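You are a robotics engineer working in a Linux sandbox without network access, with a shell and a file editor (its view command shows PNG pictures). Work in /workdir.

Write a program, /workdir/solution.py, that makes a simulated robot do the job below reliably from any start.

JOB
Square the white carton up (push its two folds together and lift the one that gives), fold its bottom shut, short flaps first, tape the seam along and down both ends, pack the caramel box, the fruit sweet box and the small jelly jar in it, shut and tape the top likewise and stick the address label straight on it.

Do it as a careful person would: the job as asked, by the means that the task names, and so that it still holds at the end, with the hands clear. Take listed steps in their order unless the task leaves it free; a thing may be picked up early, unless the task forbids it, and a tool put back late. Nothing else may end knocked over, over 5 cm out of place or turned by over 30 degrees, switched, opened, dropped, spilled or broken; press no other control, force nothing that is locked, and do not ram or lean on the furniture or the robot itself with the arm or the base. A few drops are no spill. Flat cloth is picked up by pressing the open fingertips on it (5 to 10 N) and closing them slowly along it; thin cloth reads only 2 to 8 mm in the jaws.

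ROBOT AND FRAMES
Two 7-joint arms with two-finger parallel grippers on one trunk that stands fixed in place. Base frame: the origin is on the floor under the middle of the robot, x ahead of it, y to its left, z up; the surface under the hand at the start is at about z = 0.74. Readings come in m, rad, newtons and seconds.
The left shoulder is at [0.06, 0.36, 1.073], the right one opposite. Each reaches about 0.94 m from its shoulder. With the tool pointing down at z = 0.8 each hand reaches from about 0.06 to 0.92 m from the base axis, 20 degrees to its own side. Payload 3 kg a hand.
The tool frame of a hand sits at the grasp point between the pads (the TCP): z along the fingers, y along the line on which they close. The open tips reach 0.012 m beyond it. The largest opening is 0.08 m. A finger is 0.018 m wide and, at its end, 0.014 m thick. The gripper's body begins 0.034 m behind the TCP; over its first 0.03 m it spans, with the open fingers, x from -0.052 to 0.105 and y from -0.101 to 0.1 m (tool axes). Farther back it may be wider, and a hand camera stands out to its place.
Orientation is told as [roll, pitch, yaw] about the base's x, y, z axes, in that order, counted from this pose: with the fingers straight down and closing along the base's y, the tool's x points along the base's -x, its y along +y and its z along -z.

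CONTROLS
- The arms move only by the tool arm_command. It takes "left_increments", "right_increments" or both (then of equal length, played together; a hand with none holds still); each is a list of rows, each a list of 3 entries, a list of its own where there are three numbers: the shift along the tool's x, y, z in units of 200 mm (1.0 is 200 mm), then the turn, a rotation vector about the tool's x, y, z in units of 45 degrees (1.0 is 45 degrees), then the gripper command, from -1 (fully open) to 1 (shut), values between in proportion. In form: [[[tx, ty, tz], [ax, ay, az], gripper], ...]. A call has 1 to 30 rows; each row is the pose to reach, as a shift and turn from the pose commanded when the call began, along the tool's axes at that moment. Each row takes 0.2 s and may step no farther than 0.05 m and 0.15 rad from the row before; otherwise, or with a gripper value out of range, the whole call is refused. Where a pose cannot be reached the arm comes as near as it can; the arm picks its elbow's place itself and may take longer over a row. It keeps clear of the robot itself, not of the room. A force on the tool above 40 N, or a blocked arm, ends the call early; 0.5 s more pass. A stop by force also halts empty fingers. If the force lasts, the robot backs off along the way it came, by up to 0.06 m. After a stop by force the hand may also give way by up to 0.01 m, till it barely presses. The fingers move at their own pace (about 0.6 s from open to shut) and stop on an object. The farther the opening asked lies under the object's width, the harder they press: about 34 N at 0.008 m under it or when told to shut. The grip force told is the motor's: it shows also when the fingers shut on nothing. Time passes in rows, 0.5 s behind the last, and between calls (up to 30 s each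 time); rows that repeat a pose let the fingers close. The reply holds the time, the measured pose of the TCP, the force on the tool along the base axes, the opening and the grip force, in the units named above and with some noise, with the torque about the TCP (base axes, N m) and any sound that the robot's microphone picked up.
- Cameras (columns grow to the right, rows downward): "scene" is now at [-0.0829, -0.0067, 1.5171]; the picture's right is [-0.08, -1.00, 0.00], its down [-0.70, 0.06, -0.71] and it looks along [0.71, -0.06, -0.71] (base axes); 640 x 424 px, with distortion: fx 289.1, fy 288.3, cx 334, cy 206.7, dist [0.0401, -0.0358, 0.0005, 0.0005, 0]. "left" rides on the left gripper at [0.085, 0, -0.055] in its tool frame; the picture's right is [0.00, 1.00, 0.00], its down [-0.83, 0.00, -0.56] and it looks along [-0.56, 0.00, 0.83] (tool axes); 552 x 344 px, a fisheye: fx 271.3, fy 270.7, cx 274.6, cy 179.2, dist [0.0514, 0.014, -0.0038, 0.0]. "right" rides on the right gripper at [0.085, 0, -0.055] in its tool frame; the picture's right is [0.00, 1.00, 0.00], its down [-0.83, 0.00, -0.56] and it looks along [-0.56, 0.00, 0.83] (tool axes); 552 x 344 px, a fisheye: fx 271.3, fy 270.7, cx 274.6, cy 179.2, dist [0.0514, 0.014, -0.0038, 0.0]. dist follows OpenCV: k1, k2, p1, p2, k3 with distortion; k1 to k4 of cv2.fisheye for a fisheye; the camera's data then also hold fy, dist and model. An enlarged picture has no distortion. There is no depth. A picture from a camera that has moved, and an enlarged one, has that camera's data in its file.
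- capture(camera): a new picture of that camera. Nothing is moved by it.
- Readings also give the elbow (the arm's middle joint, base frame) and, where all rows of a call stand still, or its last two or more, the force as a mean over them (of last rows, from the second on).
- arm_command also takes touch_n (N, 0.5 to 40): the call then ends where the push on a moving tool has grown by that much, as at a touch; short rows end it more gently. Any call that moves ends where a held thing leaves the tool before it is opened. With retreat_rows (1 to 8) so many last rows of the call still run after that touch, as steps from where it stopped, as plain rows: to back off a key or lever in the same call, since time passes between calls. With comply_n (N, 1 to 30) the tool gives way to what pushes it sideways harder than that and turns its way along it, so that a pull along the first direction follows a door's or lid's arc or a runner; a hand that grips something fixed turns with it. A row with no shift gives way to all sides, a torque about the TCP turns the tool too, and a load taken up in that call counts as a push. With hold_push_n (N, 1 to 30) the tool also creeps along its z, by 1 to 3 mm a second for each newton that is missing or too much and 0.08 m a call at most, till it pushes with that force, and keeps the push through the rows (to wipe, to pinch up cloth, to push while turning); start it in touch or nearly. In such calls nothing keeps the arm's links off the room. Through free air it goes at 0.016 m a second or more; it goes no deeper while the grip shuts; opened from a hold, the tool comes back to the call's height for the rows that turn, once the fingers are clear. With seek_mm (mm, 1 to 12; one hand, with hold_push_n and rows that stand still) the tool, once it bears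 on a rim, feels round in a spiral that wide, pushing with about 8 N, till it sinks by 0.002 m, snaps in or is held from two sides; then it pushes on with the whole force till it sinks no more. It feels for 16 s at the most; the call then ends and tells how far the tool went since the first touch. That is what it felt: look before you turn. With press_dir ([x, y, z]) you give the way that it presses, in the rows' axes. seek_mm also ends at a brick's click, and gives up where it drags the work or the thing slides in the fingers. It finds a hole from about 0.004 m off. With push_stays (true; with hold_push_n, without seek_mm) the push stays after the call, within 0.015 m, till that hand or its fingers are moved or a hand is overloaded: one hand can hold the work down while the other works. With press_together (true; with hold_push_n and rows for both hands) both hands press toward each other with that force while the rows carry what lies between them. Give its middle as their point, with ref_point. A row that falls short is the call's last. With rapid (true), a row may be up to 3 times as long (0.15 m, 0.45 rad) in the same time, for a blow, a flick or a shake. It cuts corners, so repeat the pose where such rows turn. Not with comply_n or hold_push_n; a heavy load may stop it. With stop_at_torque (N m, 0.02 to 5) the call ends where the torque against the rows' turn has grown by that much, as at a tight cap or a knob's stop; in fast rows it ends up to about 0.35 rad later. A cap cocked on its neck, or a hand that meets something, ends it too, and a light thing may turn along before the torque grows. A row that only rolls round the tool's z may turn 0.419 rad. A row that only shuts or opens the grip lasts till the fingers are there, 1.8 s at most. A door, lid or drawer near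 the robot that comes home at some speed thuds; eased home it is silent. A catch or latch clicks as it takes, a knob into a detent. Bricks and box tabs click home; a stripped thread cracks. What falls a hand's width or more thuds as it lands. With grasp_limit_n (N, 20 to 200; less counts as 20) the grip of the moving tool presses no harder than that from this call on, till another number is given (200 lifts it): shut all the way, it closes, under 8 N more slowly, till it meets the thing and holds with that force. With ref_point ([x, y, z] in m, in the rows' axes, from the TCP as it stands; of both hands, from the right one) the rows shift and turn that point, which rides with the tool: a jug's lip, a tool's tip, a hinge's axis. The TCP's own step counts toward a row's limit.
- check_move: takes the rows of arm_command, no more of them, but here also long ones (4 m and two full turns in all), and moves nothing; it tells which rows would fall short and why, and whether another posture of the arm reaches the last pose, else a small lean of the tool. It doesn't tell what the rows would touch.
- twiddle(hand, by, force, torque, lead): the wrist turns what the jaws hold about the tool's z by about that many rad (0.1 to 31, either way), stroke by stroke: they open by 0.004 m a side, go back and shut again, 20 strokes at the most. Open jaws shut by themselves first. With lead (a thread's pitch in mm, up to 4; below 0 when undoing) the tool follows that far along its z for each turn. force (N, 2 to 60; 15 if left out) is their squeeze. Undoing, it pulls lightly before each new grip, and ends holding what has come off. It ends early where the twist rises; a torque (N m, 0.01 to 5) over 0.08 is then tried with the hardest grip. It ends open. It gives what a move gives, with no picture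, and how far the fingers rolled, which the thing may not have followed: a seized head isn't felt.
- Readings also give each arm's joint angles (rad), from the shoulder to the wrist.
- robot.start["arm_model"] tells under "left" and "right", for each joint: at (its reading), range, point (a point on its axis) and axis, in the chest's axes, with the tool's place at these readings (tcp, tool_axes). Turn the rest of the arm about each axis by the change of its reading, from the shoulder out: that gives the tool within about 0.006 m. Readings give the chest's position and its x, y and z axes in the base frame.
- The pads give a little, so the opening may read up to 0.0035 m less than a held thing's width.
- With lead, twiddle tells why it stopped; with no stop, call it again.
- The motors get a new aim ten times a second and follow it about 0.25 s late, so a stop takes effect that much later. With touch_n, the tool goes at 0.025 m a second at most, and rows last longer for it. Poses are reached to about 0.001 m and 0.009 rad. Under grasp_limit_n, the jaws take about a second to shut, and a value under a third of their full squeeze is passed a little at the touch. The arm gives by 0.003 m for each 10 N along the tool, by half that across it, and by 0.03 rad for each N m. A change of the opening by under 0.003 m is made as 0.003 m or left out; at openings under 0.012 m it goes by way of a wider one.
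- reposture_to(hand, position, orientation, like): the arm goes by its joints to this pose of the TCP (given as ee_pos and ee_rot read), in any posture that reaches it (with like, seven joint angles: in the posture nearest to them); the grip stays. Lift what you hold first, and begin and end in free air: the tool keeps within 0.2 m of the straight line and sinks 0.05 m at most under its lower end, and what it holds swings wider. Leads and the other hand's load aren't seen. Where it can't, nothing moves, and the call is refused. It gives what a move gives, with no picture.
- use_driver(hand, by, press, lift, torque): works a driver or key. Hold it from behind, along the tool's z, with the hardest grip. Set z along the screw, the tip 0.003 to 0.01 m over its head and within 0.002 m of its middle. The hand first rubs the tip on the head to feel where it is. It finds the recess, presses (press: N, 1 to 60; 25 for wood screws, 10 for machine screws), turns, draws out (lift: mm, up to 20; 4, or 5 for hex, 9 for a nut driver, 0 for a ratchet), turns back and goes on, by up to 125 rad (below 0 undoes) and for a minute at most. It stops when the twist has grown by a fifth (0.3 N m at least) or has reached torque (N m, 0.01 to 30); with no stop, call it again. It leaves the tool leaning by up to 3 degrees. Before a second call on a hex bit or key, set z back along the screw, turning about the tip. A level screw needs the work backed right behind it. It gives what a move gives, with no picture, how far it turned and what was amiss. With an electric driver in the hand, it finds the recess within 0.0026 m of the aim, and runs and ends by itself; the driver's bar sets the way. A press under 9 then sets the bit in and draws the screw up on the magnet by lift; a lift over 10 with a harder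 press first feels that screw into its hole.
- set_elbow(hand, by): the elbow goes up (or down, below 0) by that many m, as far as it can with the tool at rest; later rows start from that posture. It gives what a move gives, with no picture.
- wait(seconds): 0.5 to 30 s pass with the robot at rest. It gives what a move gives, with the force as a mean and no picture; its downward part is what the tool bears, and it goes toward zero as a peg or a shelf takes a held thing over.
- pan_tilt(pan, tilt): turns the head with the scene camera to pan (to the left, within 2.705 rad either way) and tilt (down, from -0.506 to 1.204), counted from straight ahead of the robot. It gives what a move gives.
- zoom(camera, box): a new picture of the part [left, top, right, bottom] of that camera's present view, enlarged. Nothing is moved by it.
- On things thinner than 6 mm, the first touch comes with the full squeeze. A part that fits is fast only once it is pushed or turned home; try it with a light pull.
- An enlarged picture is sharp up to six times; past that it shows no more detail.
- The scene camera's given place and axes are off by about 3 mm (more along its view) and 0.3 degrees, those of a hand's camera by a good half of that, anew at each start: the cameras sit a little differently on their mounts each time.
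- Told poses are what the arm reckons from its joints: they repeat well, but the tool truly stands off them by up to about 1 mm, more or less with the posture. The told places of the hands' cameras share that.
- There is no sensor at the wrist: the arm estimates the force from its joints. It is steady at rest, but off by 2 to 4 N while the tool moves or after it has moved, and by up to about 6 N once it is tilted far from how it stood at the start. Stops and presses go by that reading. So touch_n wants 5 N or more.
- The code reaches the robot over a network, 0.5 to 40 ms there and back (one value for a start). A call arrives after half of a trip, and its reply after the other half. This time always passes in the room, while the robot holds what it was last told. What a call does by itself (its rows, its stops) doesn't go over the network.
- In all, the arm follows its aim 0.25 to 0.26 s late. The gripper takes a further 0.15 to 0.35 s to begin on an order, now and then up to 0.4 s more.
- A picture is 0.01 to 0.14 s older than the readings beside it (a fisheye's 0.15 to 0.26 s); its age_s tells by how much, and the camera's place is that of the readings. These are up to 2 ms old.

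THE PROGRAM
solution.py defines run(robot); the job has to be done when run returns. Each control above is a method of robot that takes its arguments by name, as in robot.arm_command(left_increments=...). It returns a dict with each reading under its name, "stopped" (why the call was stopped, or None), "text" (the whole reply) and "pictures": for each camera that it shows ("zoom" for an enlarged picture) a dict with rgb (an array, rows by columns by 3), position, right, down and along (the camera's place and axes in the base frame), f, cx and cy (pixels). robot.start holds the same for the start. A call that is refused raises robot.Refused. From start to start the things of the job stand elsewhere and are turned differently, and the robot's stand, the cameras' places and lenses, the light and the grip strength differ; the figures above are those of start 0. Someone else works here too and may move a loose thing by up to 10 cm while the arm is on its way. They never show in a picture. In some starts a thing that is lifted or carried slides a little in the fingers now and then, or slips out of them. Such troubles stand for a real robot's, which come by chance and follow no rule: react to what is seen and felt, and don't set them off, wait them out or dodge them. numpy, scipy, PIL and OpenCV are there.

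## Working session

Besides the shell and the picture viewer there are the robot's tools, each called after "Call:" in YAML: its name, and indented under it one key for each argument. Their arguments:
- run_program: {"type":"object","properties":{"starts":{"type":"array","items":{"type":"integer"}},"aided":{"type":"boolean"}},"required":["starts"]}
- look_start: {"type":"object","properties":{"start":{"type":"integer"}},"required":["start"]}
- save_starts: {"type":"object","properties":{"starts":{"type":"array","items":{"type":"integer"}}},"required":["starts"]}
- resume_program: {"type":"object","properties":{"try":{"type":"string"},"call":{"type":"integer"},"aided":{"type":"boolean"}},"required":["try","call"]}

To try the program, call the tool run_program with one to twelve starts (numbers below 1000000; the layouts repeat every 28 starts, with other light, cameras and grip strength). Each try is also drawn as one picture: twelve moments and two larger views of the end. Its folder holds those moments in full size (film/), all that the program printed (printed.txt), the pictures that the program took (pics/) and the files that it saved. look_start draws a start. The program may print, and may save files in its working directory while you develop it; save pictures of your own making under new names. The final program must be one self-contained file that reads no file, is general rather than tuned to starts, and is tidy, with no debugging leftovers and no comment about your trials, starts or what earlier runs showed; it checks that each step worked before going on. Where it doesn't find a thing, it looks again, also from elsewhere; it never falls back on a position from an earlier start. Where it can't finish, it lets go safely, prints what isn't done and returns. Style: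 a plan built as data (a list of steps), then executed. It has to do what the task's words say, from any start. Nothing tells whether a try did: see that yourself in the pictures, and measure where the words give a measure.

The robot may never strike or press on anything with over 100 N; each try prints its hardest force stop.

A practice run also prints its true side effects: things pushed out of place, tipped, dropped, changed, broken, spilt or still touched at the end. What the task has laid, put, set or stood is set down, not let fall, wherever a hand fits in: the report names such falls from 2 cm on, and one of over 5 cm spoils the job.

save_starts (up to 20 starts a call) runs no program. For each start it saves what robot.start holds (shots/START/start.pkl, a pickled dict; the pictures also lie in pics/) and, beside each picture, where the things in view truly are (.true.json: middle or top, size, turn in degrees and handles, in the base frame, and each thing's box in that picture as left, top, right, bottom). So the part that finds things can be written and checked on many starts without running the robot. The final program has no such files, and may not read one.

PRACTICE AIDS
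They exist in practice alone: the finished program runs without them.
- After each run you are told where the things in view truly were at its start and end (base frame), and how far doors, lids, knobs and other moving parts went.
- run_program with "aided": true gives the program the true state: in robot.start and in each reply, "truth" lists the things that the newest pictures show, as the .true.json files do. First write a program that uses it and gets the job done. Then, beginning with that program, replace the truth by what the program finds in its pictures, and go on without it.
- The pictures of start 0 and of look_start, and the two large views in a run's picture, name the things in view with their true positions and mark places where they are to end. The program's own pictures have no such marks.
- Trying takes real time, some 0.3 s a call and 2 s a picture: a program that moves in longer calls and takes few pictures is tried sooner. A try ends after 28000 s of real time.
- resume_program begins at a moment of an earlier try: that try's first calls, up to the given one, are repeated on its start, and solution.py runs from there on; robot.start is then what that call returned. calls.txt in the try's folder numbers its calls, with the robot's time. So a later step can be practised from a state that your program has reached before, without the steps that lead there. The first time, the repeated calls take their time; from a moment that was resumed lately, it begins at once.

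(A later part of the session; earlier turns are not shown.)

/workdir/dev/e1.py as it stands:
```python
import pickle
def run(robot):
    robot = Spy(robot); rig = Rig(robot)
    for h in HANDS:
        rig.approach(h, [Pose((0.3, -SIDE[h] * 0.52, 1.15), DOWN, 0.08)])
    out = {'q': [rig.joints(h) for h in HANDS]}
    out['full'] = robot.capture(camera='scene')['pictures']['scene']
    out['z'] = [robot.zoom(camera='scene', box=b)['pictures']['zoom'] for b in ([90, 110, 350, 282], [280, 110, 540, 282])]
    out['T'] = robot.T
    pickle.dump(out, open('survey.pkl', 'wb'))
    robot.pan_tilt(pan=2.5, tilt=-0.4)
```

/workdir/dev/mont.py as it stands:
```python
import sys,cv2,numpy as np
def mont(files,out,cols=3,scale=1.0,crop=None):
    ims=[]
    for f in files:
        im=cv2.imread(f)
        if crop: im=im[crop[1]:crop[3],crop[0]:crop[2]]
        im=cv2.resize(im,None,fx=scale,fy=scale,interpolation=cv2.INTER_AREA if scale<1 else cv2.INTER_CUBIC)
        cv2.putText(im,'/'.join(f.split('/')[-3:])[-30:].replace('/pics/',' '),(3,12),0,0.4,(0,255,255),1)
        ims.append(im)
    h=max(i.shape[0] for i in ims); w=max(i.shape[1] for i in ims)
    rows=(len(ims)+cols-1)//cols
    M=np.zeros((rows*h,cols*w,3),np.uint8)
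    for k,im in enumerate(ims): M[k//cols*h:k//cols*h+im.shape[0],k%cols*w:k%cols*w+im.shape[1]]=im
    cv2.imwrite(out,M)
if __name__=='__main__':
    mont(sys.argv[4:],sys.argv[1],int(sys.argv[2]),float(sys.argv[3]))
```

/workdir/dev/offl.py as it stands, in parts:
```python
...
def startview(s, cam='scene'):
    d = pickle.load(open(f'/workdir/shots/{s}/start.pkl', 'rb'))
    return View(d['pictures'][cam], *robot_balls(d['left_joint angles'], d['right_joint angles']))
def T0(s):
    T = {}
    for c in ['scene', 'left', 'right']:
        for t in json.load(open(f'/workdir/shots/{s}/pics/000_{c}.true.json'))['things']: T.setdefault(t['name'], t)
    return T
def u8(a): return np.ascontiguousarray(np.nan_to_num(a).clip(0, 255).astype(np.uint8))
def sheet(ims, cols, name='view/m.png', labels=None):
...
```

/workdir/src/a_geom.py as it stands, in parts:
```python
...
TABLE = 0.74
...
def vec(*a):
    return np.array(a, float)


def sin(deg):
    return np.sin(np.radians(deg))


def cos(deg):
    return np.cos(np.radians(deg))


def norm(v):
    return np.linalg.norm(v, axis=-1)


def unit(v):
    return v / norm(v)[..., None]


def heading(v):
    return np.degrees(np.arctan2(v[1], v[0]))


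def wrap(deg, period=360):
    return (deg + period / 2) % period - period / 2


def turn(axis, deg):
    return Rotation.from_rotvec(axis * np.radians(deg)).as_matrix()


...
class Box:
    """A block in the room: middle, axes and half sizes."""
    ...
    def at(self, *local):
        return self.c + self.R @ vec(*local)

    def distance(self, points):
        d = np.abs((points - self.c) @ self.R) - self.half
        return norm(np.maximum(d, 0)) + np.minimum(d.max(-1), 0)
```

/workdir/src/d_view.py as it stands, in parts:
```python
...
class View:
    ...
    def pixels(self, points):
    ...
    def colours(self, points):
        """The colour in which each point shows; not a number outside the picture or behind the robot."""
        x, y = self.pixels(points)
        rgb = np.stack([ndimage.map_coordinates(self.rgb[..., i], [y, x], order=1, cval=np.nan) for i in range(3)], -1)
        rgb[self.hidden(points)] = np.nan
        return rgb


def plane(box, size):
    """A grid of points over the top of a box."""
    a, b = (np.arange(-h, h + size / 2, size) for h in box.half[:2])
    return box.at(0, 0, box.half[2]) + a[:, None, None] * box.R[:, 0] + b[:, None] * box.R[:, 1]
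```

View /workdir/view/m.png

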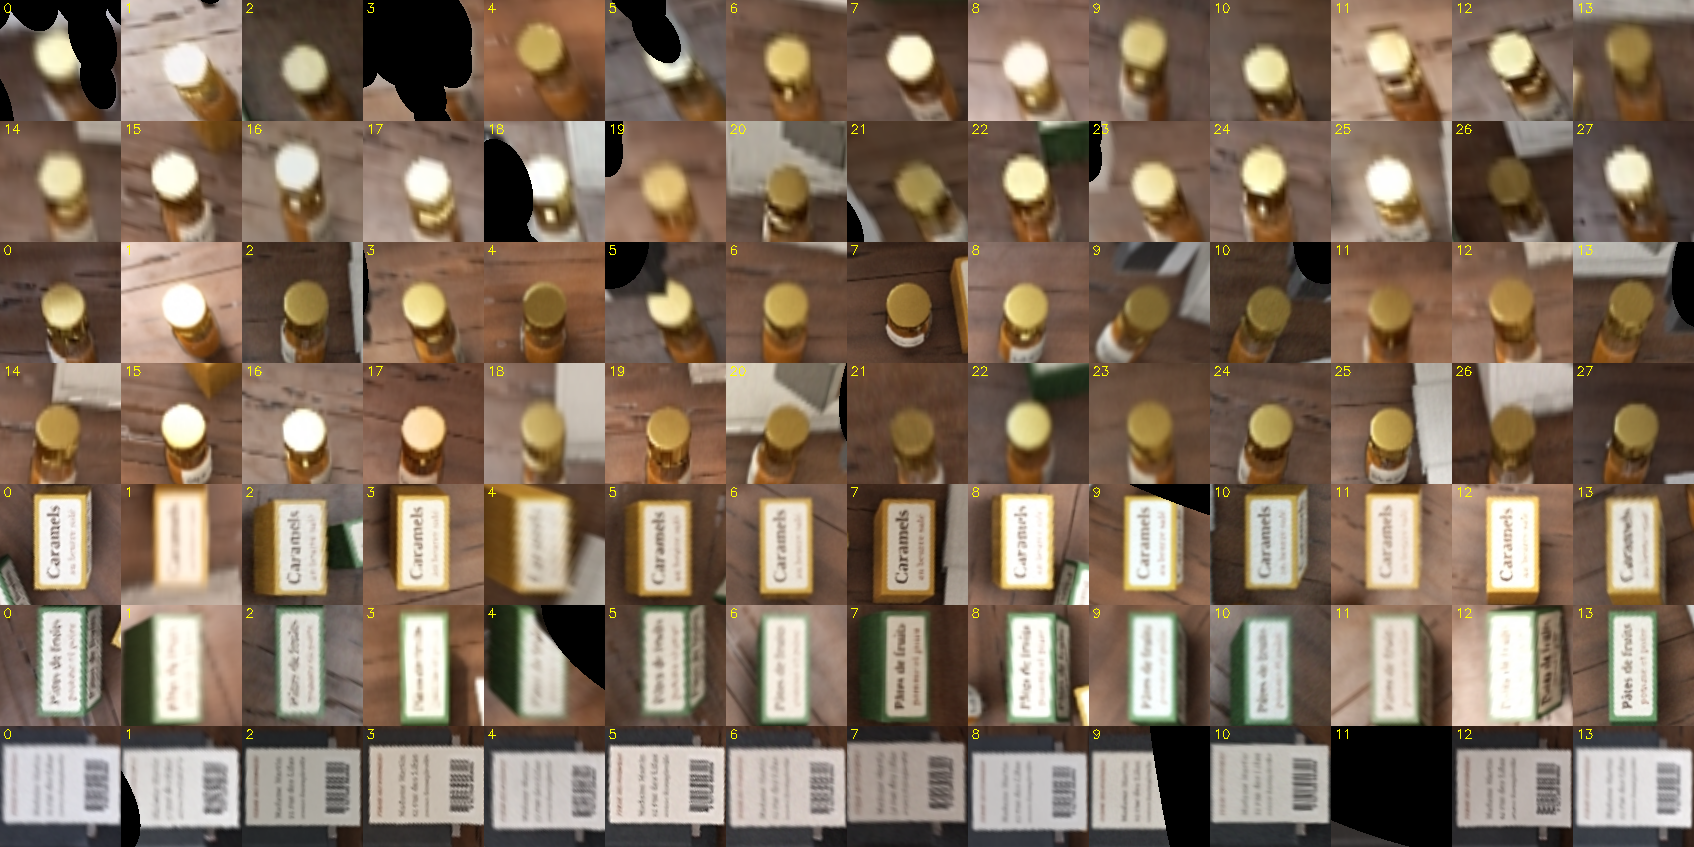

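```bash
cd /workdir && cat >> src/d_view.py <<'EOF'
def ramp(value, low, high):
    return np.clip((value - low) / (high - low), 0, 1)


def tint(rgb, a, b):
    """How much stronger one channel is than another."""
    return np.log((rgb[..., a] + 6) / (rgb[..., b] + 6))


# How well the colours inside and outside of an edge suit each kind of edge, from 0 to 1.

def any_edge(inside, outside):
    return ramp(norm(np.log((inside + 10) / (outside + 10))), 0.08, 0.45)


def white_edge(inside, outside):
    return ramp(np.log((inside[..., 2] + 10) / (outside[..., 2] + 10)), 0.05, 0.35) * ramp(tint(inside, 0, 2), 0.5, 0.3)


def yellow_rim(inside, outside):
    return white_edge(inside, outside) * ramp(tint(outside, 1, 2) - tint(outside, 0, 1), 0.05, 0.3)


def green_rim(inside, outside):
    return white_edge(inside, outside) * ramp(tint(outside, 1, 0) - tint(inside, 1, 0), -0.02, 0.08)


def dark_rim(inside, outside):
    return ramp(np.log((inside[..., 0] + 10) / (outside[..., 0] + 10)), 0.2, 0.7) * ramp(tint(outside, 0, 2), 0.25, 0.05)


def red_edge(inside, outside):
    return ramp(tint(inside, 0, 1) - tint(outside, 0, 1), 0.05, 0.3) * ramp(tint(inside, 0, 1), 0.55, 0.8)


def gold_edge(inside, outside):
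    gold = ramp(tint(inside, 1, 2) - tint(inside, 0, 1), 0.0, 0.2) * ramp(tint(inside, 0, 1), 0.5, 0.38)
    return any_edge(inside, outside) * np.maximum(gold, ramp(inside[..., 0], 205, 230))


def wood_edge(inside, outside):
    return any_edge(inside, outside) * ramp(tint(inside, 0, 2), 0.1, 0.25)


class Outline:
    """Points on the edges of a thing, each with its way along the edge, its way outward and its kind of edge."""

    def __init__(self, *parts):
        self.points, self.along, self.out, self.kinds = (np.concatenate(column) for column in zip(*parts))


def edges(corners, kind, spacing=0.008, closed=True):
    """Part of an outline: level edges that run anticlockwise."""
    corners = np.array(corners, float)
    points, along = [], []
    for a, b in zip(corners, np.roll(corners, -1, 0)[:None if closed else -1]):
        count = max(1, round(norm(b - a) / spacing))
        points += [a + (b - a) * (i + 0.5) / count for i in range(count)]
        along += [unit(b - a)] * count
    return points, along, np.cross(along, Z), [kind] * len(points)


def oblong(a, b, z, x=0.0, y=0.0):
    return [(x + a, y - b, z), (x + a, y + b, z), (x - a, y + b, z), (x - a, y - b, z)]


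def circle(radius, z, x=0.0, y=0.0):
    return [(x + radius * cos(a), y + radius * sin(a), z) for a in range(0, 360, 15)]


def spot(view, outline, area, yaws, cell=0.003, skip=()):
    """The best place (x, y, yaw) for an outline within an area, and how well it suits there."""
    margin = int(norm(outline.points[:, :2]).max() / cell) + 2
    level = TABLE + outline.points[:, 2].mean()
    grid = plane(Box((*area.c[:2], level), area.R, (*(area.half[:2] + margin * cell), 0)), cell)
    rgb = view.colours(grid)
    for box in skip:
        rgb[box.distance(grid * (1, 1, 0) + Z * box.c[2]) < 0] = np.nan
    shifted = [cv2.warpAffine(rgb, np.float32([[1, 0, 1.2 * sin(a)], [0, 1, 1.2 * cos(a)]]), rgb.shape[1::-1])
               for a in range(0, 360, 30)]
    suits = {kind: [cv2.blur(cv2.dilate(np.nan_to_num(kind(shifted[k], shifted[k - 6])), np.ones((2, 2))), (2, 2), anchor=(0, 0))
                    for k in range(12)] for kind in set(outline.kinds)}
    rows, columns = np.array(grid.shape[:2]) - 2 * margin
    best = (-1, None)
    for yaw in yaws:
        R = area.R.T @ turn(Z, yaw)
        total = np.zeros((rows, columns), np.float32)
        for point, out, kind in zip(outline.points @ R.T, outline.out @ R.T, outline.kinds):
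            i, j = np.round(point[:2] / cell).astype(int) + margin
            total += suits[kind][round(heading(out) / 30)][i:i + rows, j:j + columns]
        i, j = np.unravel_index(total.argmax(), total.shape)
        if total[i, j] > best[0]:
            best = total[i, j], vec(*grid[i + margin, j + margin, :2], yaw)
    return best[1], best[0] / len(outline.points)


def on_table(outline):
    """A model for fit(): the outline at x, y and yaw."""
    def model(x, y, yaw):
        R = turn(Z, yaw)
        return Outline((outline.points @ R.T + (x, y, TABLE), outline.along @ R.T, outline.out @ R.T, outline.kinds))
    return model


def fit(views, model, guess, doubt, reach=0.008):
    """The numbers that lay the model's outline on the edges in the views, and the share of it that is found."""
    values = guess = np.array(guess, float)
    for span in (reach, reach / 2, 0.003):
        outline, marks, seen = model(*values), [], 0
        for view in views:
            rays = outline.points - view.eye
            across = unit(np.cross(outline.along, rays))
            across *= np.sign((across * outline.out).sum(1, keepdims=True))
            pixel = np.median(norm(rays)) / view.data['f']
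            offsets = np.arange(-span - pixel, span + 1.01 * pixel, pixel / 4)
            rgb = view.colours(outline.points[:, None] + offsets[:, None] * across[:, None])
            inside, outside, offsets = rgb[:, :-8], rgb[:, 8:], offsets[4:-4]
            strength = norm(inside - outside)
            shown = np.isfinite(strength).all(1)
            suits = np.array([kind(i, o) for kind, i, o in zip(outline.kinds, inside, outside)])
            strength = np.nan_to_num(strength * (ndimage.maximum_filter1d(np.nan_to_num(suits), 7) > 0.15))
            pick = (strength * np.exp(-0.5 * (offsets / span) ** 2)).argmax(1)
            good = shown & (strength.max(1) > 8)
            marks.append((good, (outline.points + offsets[pick, None] * across)[good], across[good]))
            seen += shown.sum()

        def misses(values):
            points = model(*values).points
            return np.hstack([((points[good] - mark) * across).sum(1) / 0.0008 for good, mark, across in marks])

        values = least_squares(lambda v: np.hstack([misses(v), (v - guess) / doubt]), values, loss='cauchy', x_scale=doubt).x
    return values, (np.abs(misses(values)) < 2.5).sum() / max(seen, 0.4 * len(outline.points))


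EOF
cat > src/d_wthings.py <<'EOF'
# ---------------------------------------------------------------- the things

GOODS = {'fruit sweet box': vec(0.11, 0.048, 0.03), 'caramel box': vec(0.095, 0.052, 0.034),
         'jelly jar': vec(0.052, 0.052, 0.058)}
OUTLINES = {
    'table': Outline(edges(oblong(0.35, 0.7, 0), wood_edge, 0.03)),
    'leaflet': Outline(edges([(0.03, 0.21, 0), (0, 0.21, 0), (0, -0.21, 0), (0.03, -0.21, 0)], white_edge, 0.01, False)),
    'flat carton': Outline(edges(oblong(0.204, 0.137, 0.012, 0.085), white_edge, 0.012)),
    'gun': Outline(edges(oblong(0.06, 0.011, 0.044, -0.092, -0.018), red_edge), edges(circle(0.038, 0.054, 0.037, 0.008), red_edge)),
    'label': Outline(edges([(-0.03, -0.038, 0.075), *oblong(0.057, 0.038, 0.075)[:2], (-0.03, 0.038, 0.075)], dark_rim, closed=False),
                     edges(oblong(0.057, 0.038, 0.075)[2:], white_edge, closed=False)),
    'fruit sweet box': Outline(edges(oblong(0.05, 0.019, 0.03), green_rim)),
    'caramel box': Outline(edges(oblong(0.0425, 0.021, 0.034), yellow_rim)),
    'jelly jar': Outline(edges(circle(0.022, 0.058), gold_edge))}


EOF
cat > dev/t_see.py <<'EOF'
exec(open('/workdir/dev/offl.py').read())
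NAMES = {'flat carton': 'white carton inside', 'gun': 'red tape gun', 'label': 'address label', 'fruit sweet box': 'fruit sweet box', 'caramel box': 'caramel box', 'jelly jar': 'small jelly jar'}
def true_xyz(T, n):
    if NAMES[n] not in T: return None
    t = T[NAMES[n]]
    if n == 'flat carton': return vec(*(t['top'] + turn(Z, t['yaw']) @ Y * 0.0475)[:2], t['yaw'])
    return vec(*t['centre'][:2], t['yaw'] + (90 if n == 'label' else 0))
def overlay(v, outs):
    im = u8(v.rgb * 1.2)
    for o in outs:
        for x, y in zip(*v.pixels(o.points)): cv2.circle(im, (int(round(x)), int(round(y))), 1, (0, 255, 255), -1)
    return im
def err(x, t, n):
    return '   -   ' if t is None else '%2.0f/%4.1f' % (1000 * norm((x - t)[:2]), 0 if 'jar' in n else wrap(x[2] - t[2], 180))
if __name__ == '__main__':
  ims = []
  for s in range(28):
    v = startview(s); T = T0(s); t0 = time.time()
    x, sc = spot(v, OUTLINES['table'], Box((0.85, 0, 0), np.eye(3), (0.2, 0.4, 0)), range(-20, 21), 0.008)
    table = Box((*x[:2], 0), turn(Z, x[2]), (0.35, 0.7, 0)); row = ['%2d edge %.3f y %.2f yaw %3d %.2f' % (s, table.c @ table.R[:, 0] - 0.35, table.c @ table.R[:, 1], x[2], sc)]
    outs = [on_table(OUTLINES['table'])(*x)]
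    for n, yaws, cell in (('flat carton', range(-130, -45, 2), 0.006), ('gun', range(-60, 61, 3), 0.003), ('label', range(-60, 61, 4), 0.003), ('fruit sweet box', range(0, 180, 5), 0.003), ('caramel box', range(0, 180, 5), 0.003), ('jelly jar', [0], 0.003)):
        x, sc = spot(v, OUTLINES[n], Box(table.at(-0.07, 0, 0), table.R, (0.28, 0.7, 0)), yaws, cell)
        x, q = fit([v], on_table(OUTLINES[n]), x, vec(0.01, 0.01, 5)); outs.append(on_table(OUTLINES[n])(*x))
        row.append('%s %s %.2f %.2f' % (n[:2], err(x, true_xyz(T, n), n), sc, q))
    print(' | '.join(row), '%.0fs' % (time.time() - t0)); ims.append(overlay(v, outs)[60:320, 40:600])
  sheet(ims[:12], 3)
EOF
python3 dev/t_see.py
```

```text
 0 edge 0.484 y -0.03 yaw   0 0.54 | fl  4/-0.0 1.00 0.98 | gu  8/ 0.4 0.70 0.72 | la  7/-0.6 0.89 1.00 | fr  5/-1.0 0.44 0.91 | ca 106/23.7 0.30 0.50 | je 335/ 0.0 0.76 0.88 1s
 1 edge 0.470 y -0.05 yaw  13 0.52 | fl  4/ 0.9 0.78 0.87 | gu    -    0.54 0.47 | la  3/ 1.1 0.99 1.00 | fr 815/-67.7 0.27 0.47 | ca  9/ 1.4 0.46 0.66 | je  6/ 0.0 0.90 1.00 1s
 2 edge 0.472 y 0.10 yaw   5 0.66 | fl 12/ 1.2 1.00 0.82 | gu 10/-0.3 0.75 0.92 | la  8/ 0.5 0.98 1.00 | fr 13/ 0.5 0.64 0.96 | ca 82/-72.9 0.67 0.82 | je 101/ 0.0 0.89 0.75 1s
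 3 edge 0.430 y 0.02 yaw   8 0.69 | fl  3/-0.4 1.00 0.96 | gu  7/ 0.1 0.79 0.70 | la  6/ 0.2 0.65 1.00 | fr  4/ 1.3 0.45 0.82 | ca 235/ 4.1 0.68 0.84 | je 169/ 0.0 0.87 0.71 1s
 4 edge 0.574 y 0.12 yaw   1 0.48 | fl 11/-1.1 0.82 0.89 | gu    -    0.32 0.75 | la 10/-0.5 0.92 0.90 | fr 936/37.0 0.24 0.53 | ca 17/ 0.6 0.38 0.69 | je 14/ 0.0 1.00 1.00 1s
 5 edge 0.538 y 0.07 yaw  13 0.53 | fl  3/-0.4 1.00 0.97 | gu  2/-1.0 0.78 0.88 | la  4/-0.6 0.99 1.00 | fr  5/-0.4 0.51 0.97 | ca  5/-0.2 0.51 0.66 | je 47/ 0.0 0.78 0.92 1s
 6 edge 0.469 y -0.07 yaw  -1 0.63 | fl  4/ 0.2 0.89 0.98 | gu 11/ 0.2 0.46 0.76 | la  9/ 1.2 0.98 1.00 | fr  4/-0.4 0.58 0.82 | ca 150/26.3 0.60 0.84 | je  1/ 0.0 1.00 1.00 1s
 7 edge 0.516 y -0.04 yaw   5 0.62 | fl  6/-0.6 0.98 0.95 | gu  1/-4.8 0.80 0.82 | la  7/-0.6 0.73 1.00 | fr  4/-1.5 0.59 0.85 | ca 147/80.6 0.60 0.84 | je  5/ 0.0 1.00 1.00 1s
 8 edge 0.444 y 0.02 yaw  -2 0.70 | fl  8/-0.2 1.00 0.99 | gu  9/ 0.5 0.87 0.92 | la  9/-0.1 0.98 1.00 | fr  8/ 1.0 0.27 0.50 | ca  8/-0.6 0.40 0.50 | je  5/ 0.0 1.00 1.00 1s
 9 edge 0.455 y -0.06 yaw -11 0.62 | fl 10/-0.5 0.98 0.75 | gu 14/ 1.2 0.92 0.90 | la 14/-1.5 0.95 1.00 | fr 13/ 0.9 0.28 0.56 | ca  9/-0.4 0.47 0.84 | je 18/ 0.0 1.00 1.00 1s
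10 edge 0.466 y 0.06 yaw  -4 0.58 | fl 13/ 1.2 1.00 0.82 | gu 17/-1.4 0.74 0.93 | la 15/-0.1 1.00 1.00 | fr 11/-1.1 0.68 0.97 | ca 146/28.1 0.66 0.84 | je 10/ 0.0 1.00 1.00 1s
11 edge 0.452 y 0.11 yaw   0 0.62 | fl  4/ 0.6 0.98 0.87 | gu  9/ 0.9 0.90 0.87 | la  7/-0.4 0.72 1.00 | fr 892/29.8 0.21 0.47 | ca 143/-67.8 0.35 0.50 | je  7/ 0.0 0.98 1.00 1s
12 edge 0.508 y 0.06 yaw  12 0.59 | fl  6/ 0.6 1.00 1.00 | gu  9/-0.0 0.88 0.68 | la  7/ 0.5 1.00 1.00 | fr  5/ 2.3 0.33 0.79 | ca  6/ 0.1 0.39 0.62 | je  5/ 0.0 0.99 1.00 1s
13 edge 0.508 y -0.02 yaw   1 0.61 | fl  8/-0.5 0.96 0.92 | gu  9/-0.1 0.85 0.83 | la  6/-0.6 0.94 1.00 | fr  8/ 2.6 0.52 0.82 | ca 195/ 4.0 0.46 0.69 | je 14/ 0.0 0.97 1.00 1s
14 edge 0.430 y 0.03 yaw  -7 0.63 | fl  4/ 0.1 0.99 0.84 | gu  5/ 0.1 0.88 0.68 | la  7/-1.1 0.93 0.93 | fr  4/-0.7 0.27 0.56 | ca  7/ 0.7 0.44 0.50 | je  4/ 0.0 0.98 1.00 1s
15 edge 0.540 y -0.09 yaw  -9 0.60 | fl  6/ 0.4 0.98 0.92 | gu  7/ 0.1 0.75 0.95 | la  4/ 1.1 0.89 1.00 | fr  7/ 0.7 0.61 1.00 | ca 193/70.8 0.71 0.84 | je 10/ 0.0 1.00 1.00 1s
16 edge 0.468 y -0.04 yaw -11 0.58 | fl  9/-0.4 1.00 0.89 | gu 10/-0.9 0.87 0.85 | la  6/-0.5 0.96 1.00 | fr  9/-0.1 0.55 0.59 | ca 152/76.6 0.57 0.78 | je 16/ 0.0 0.95 1.00 1s
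17 edge 0.550 y -0.05 yaw -13 0.64 | fl  4/ 0.8 1.00 0.92 | gu  5/-0.4 0.63 0.79 | la  7/ 0.6 0.96 1.00 | fr  4/ 0.6 0.38 0.88 | ca  7/ 0.6 0.48 0.50 | je  4/ 0.0 1.00 1.00 1s
18 edge 0.550 y 0.10 yaw  -6 0.59 | fl  2/-0.3 0.99 0.96 | gu  2/-0.6 0.80 0.90 | la  3/ 0.1 1.00 1.00 | fr 876/59.1 0.43 0.53 | ca  3/-0.8 0.29 0.59 | je  2/ 0.0 0.74 1.00 1s
19 edge 0.507 y -0.05 yaw   6 0.62 | fl  6/ 0.3 0.78 1.00 | gu  5/ 1.6 0.48 0.65 | la  4/ 1.1 0.55 1.00 | fr  9/ 0.8 0.18 0.41 | ca 165/-10.0 0.39 0.47 | je  6/ 0.0 0.97 1.00 1s
20 edge 0.434 y -0.09 yaw  -6 0.58 | fl  7/-0.0 1.00 0.98 | gu  3/ 1.1 0.68 0.70 | la  3/ 0.3 1.00 1.00 | fr  7/ 0.3 0.66 1.00 | ca 156/49.2 0.61 0.84 | je  7/ 0.0 0.99 1.00 1s
21 edge 0.479 y 0.08 yaw   8 0.52 | fl 13/ 1.1 0.80 0.85 | gu  9/-0.7 0.66 0.88 | la  8/ 0.4 1.00 1.00 | fr 11/-0.7 0.61 0.94 | ca 96/ 2.1 0.71 0.88 | je 13/ 0.0 1.00 1.00 1s
22 edge 0.468 y 0.06 yaw  -9 0.68 | fl  7/ 1.1 1.00 0.87 | gu 10/-0.5 0.83 0.77 | la  9/ 0.5 1.00 1.00 | fr  3/-0.1 0.54 0.71 | ca 347/71.8 0.56 0.72 | je  3/ 0.0 1.00 1.00 1s
23 edge 0.505 y -0.05 yaw  10 0.59 | fl  6/ 1.3 0.95 0.86 | gu  3/-0.8 0.60 0.88 | la  1/-0.1 0.82 1.00 | fr  9/-0.1 0.58 0.91 | ca 131/-42.9 0.58 0.84 | je  6/ 0.0 1.00 1.00 1s
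24 edge 0.500 y -0.06 yaw -12 0.65 | fl  7/-0.0 1.00 0.78 | gu  8/ 0.3 0.72 0.66 | la  5/-0.2 1.00 1.00 | fr  7/ 0.6 0.82 1.00 | ca 137/-70.4 0.71 0.84 | je 12/ 0.0 1.00 1.00 1s
25 edge 0.480 y 0.05 yaw   3 0.48 | fl  6/-0.1 0.74 0.93 | gu    -    0.51 0.84 | la 10/-0.2 0.88 1.00 | fr  3/ 0.6 0.48 0.56 | ca 112/-16.3 0.53 0.50 | je  3/ 0.0 1.00 1.00 1s
26 edge 0.518 y -0.05 yaw  12 0.60 | fl  2/ 0.1 1.00 0.96 | gu  5/ 0.1 0.73 0.93 | la  1/ 1.1 1.00 1.00 | fr  3/-1.5 0.56 0.92 | ca  4/-1.2 0.83 0.97 | je  3/ 0.0 1.00 0.96 1s
27 edge 0.538 y 0.05 yaw  -3 0.51 | fl  5/ 0.1 0.99 0.90 | gu  8/-0.6 0.88 0.90 | la  5/-0.4 0.99 1.00 | fr  8/-1.4 0.51 0.91 | ca 148/ 4.2 0.31 0.56 | je 110/ 0.0 1.00 0.88 1s
```

```bash
cd /workdir && ls && wc -l src/*.py dev/*.py && cat dev/mk.sh dev/v.sh
```

```text
__pycache__
dev
pics
runs
shots
solution.py
src
start0
view
  106 src/a_geom.py
  117 src/b_arm.py
  183 src/c_rig.py
  184 src/d_view.py
   16 src/d_wthings.py
   60 src/e_paths.py
  108 dev/base.py
   64 dev/chk.py
   51 dev/dbg.py
   11 dev/e1.py
   26 dev/e_long.py
   27 dev/e_short.py
   20 dev/e_short2.py
   30 dev/fake.py
   30 dev/g0.py
   60 dev/kin.py
    9 dev/l0.py
   29 dev/lay.py
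   11 dev/lay2.py
   16 dev/mont.py
   25 dev/off.py
   26 dev/offl.py
   13 dev/summ.py
   27 dev/t_see.py
 1249 total
#!/bin/bash
cd /workdir; cat src/[a-y]*.py dev/dbg.py ${@:-dev/e1.py} > solution.py; python3 -m py_compile solution.py
#!/bin/bash
# montage of the last run's pictures + last film frame
cd /workdir; r=${3:-$(ls -d runs/* | tail -1)}; python3 dev/mont.py view/m.png ${1:-4} ${2:-0.65} $(ls $r/pics/*.png 2>/dev/null | grep -v '/000_') $(ls $r/film/*.png | tail -1)
```

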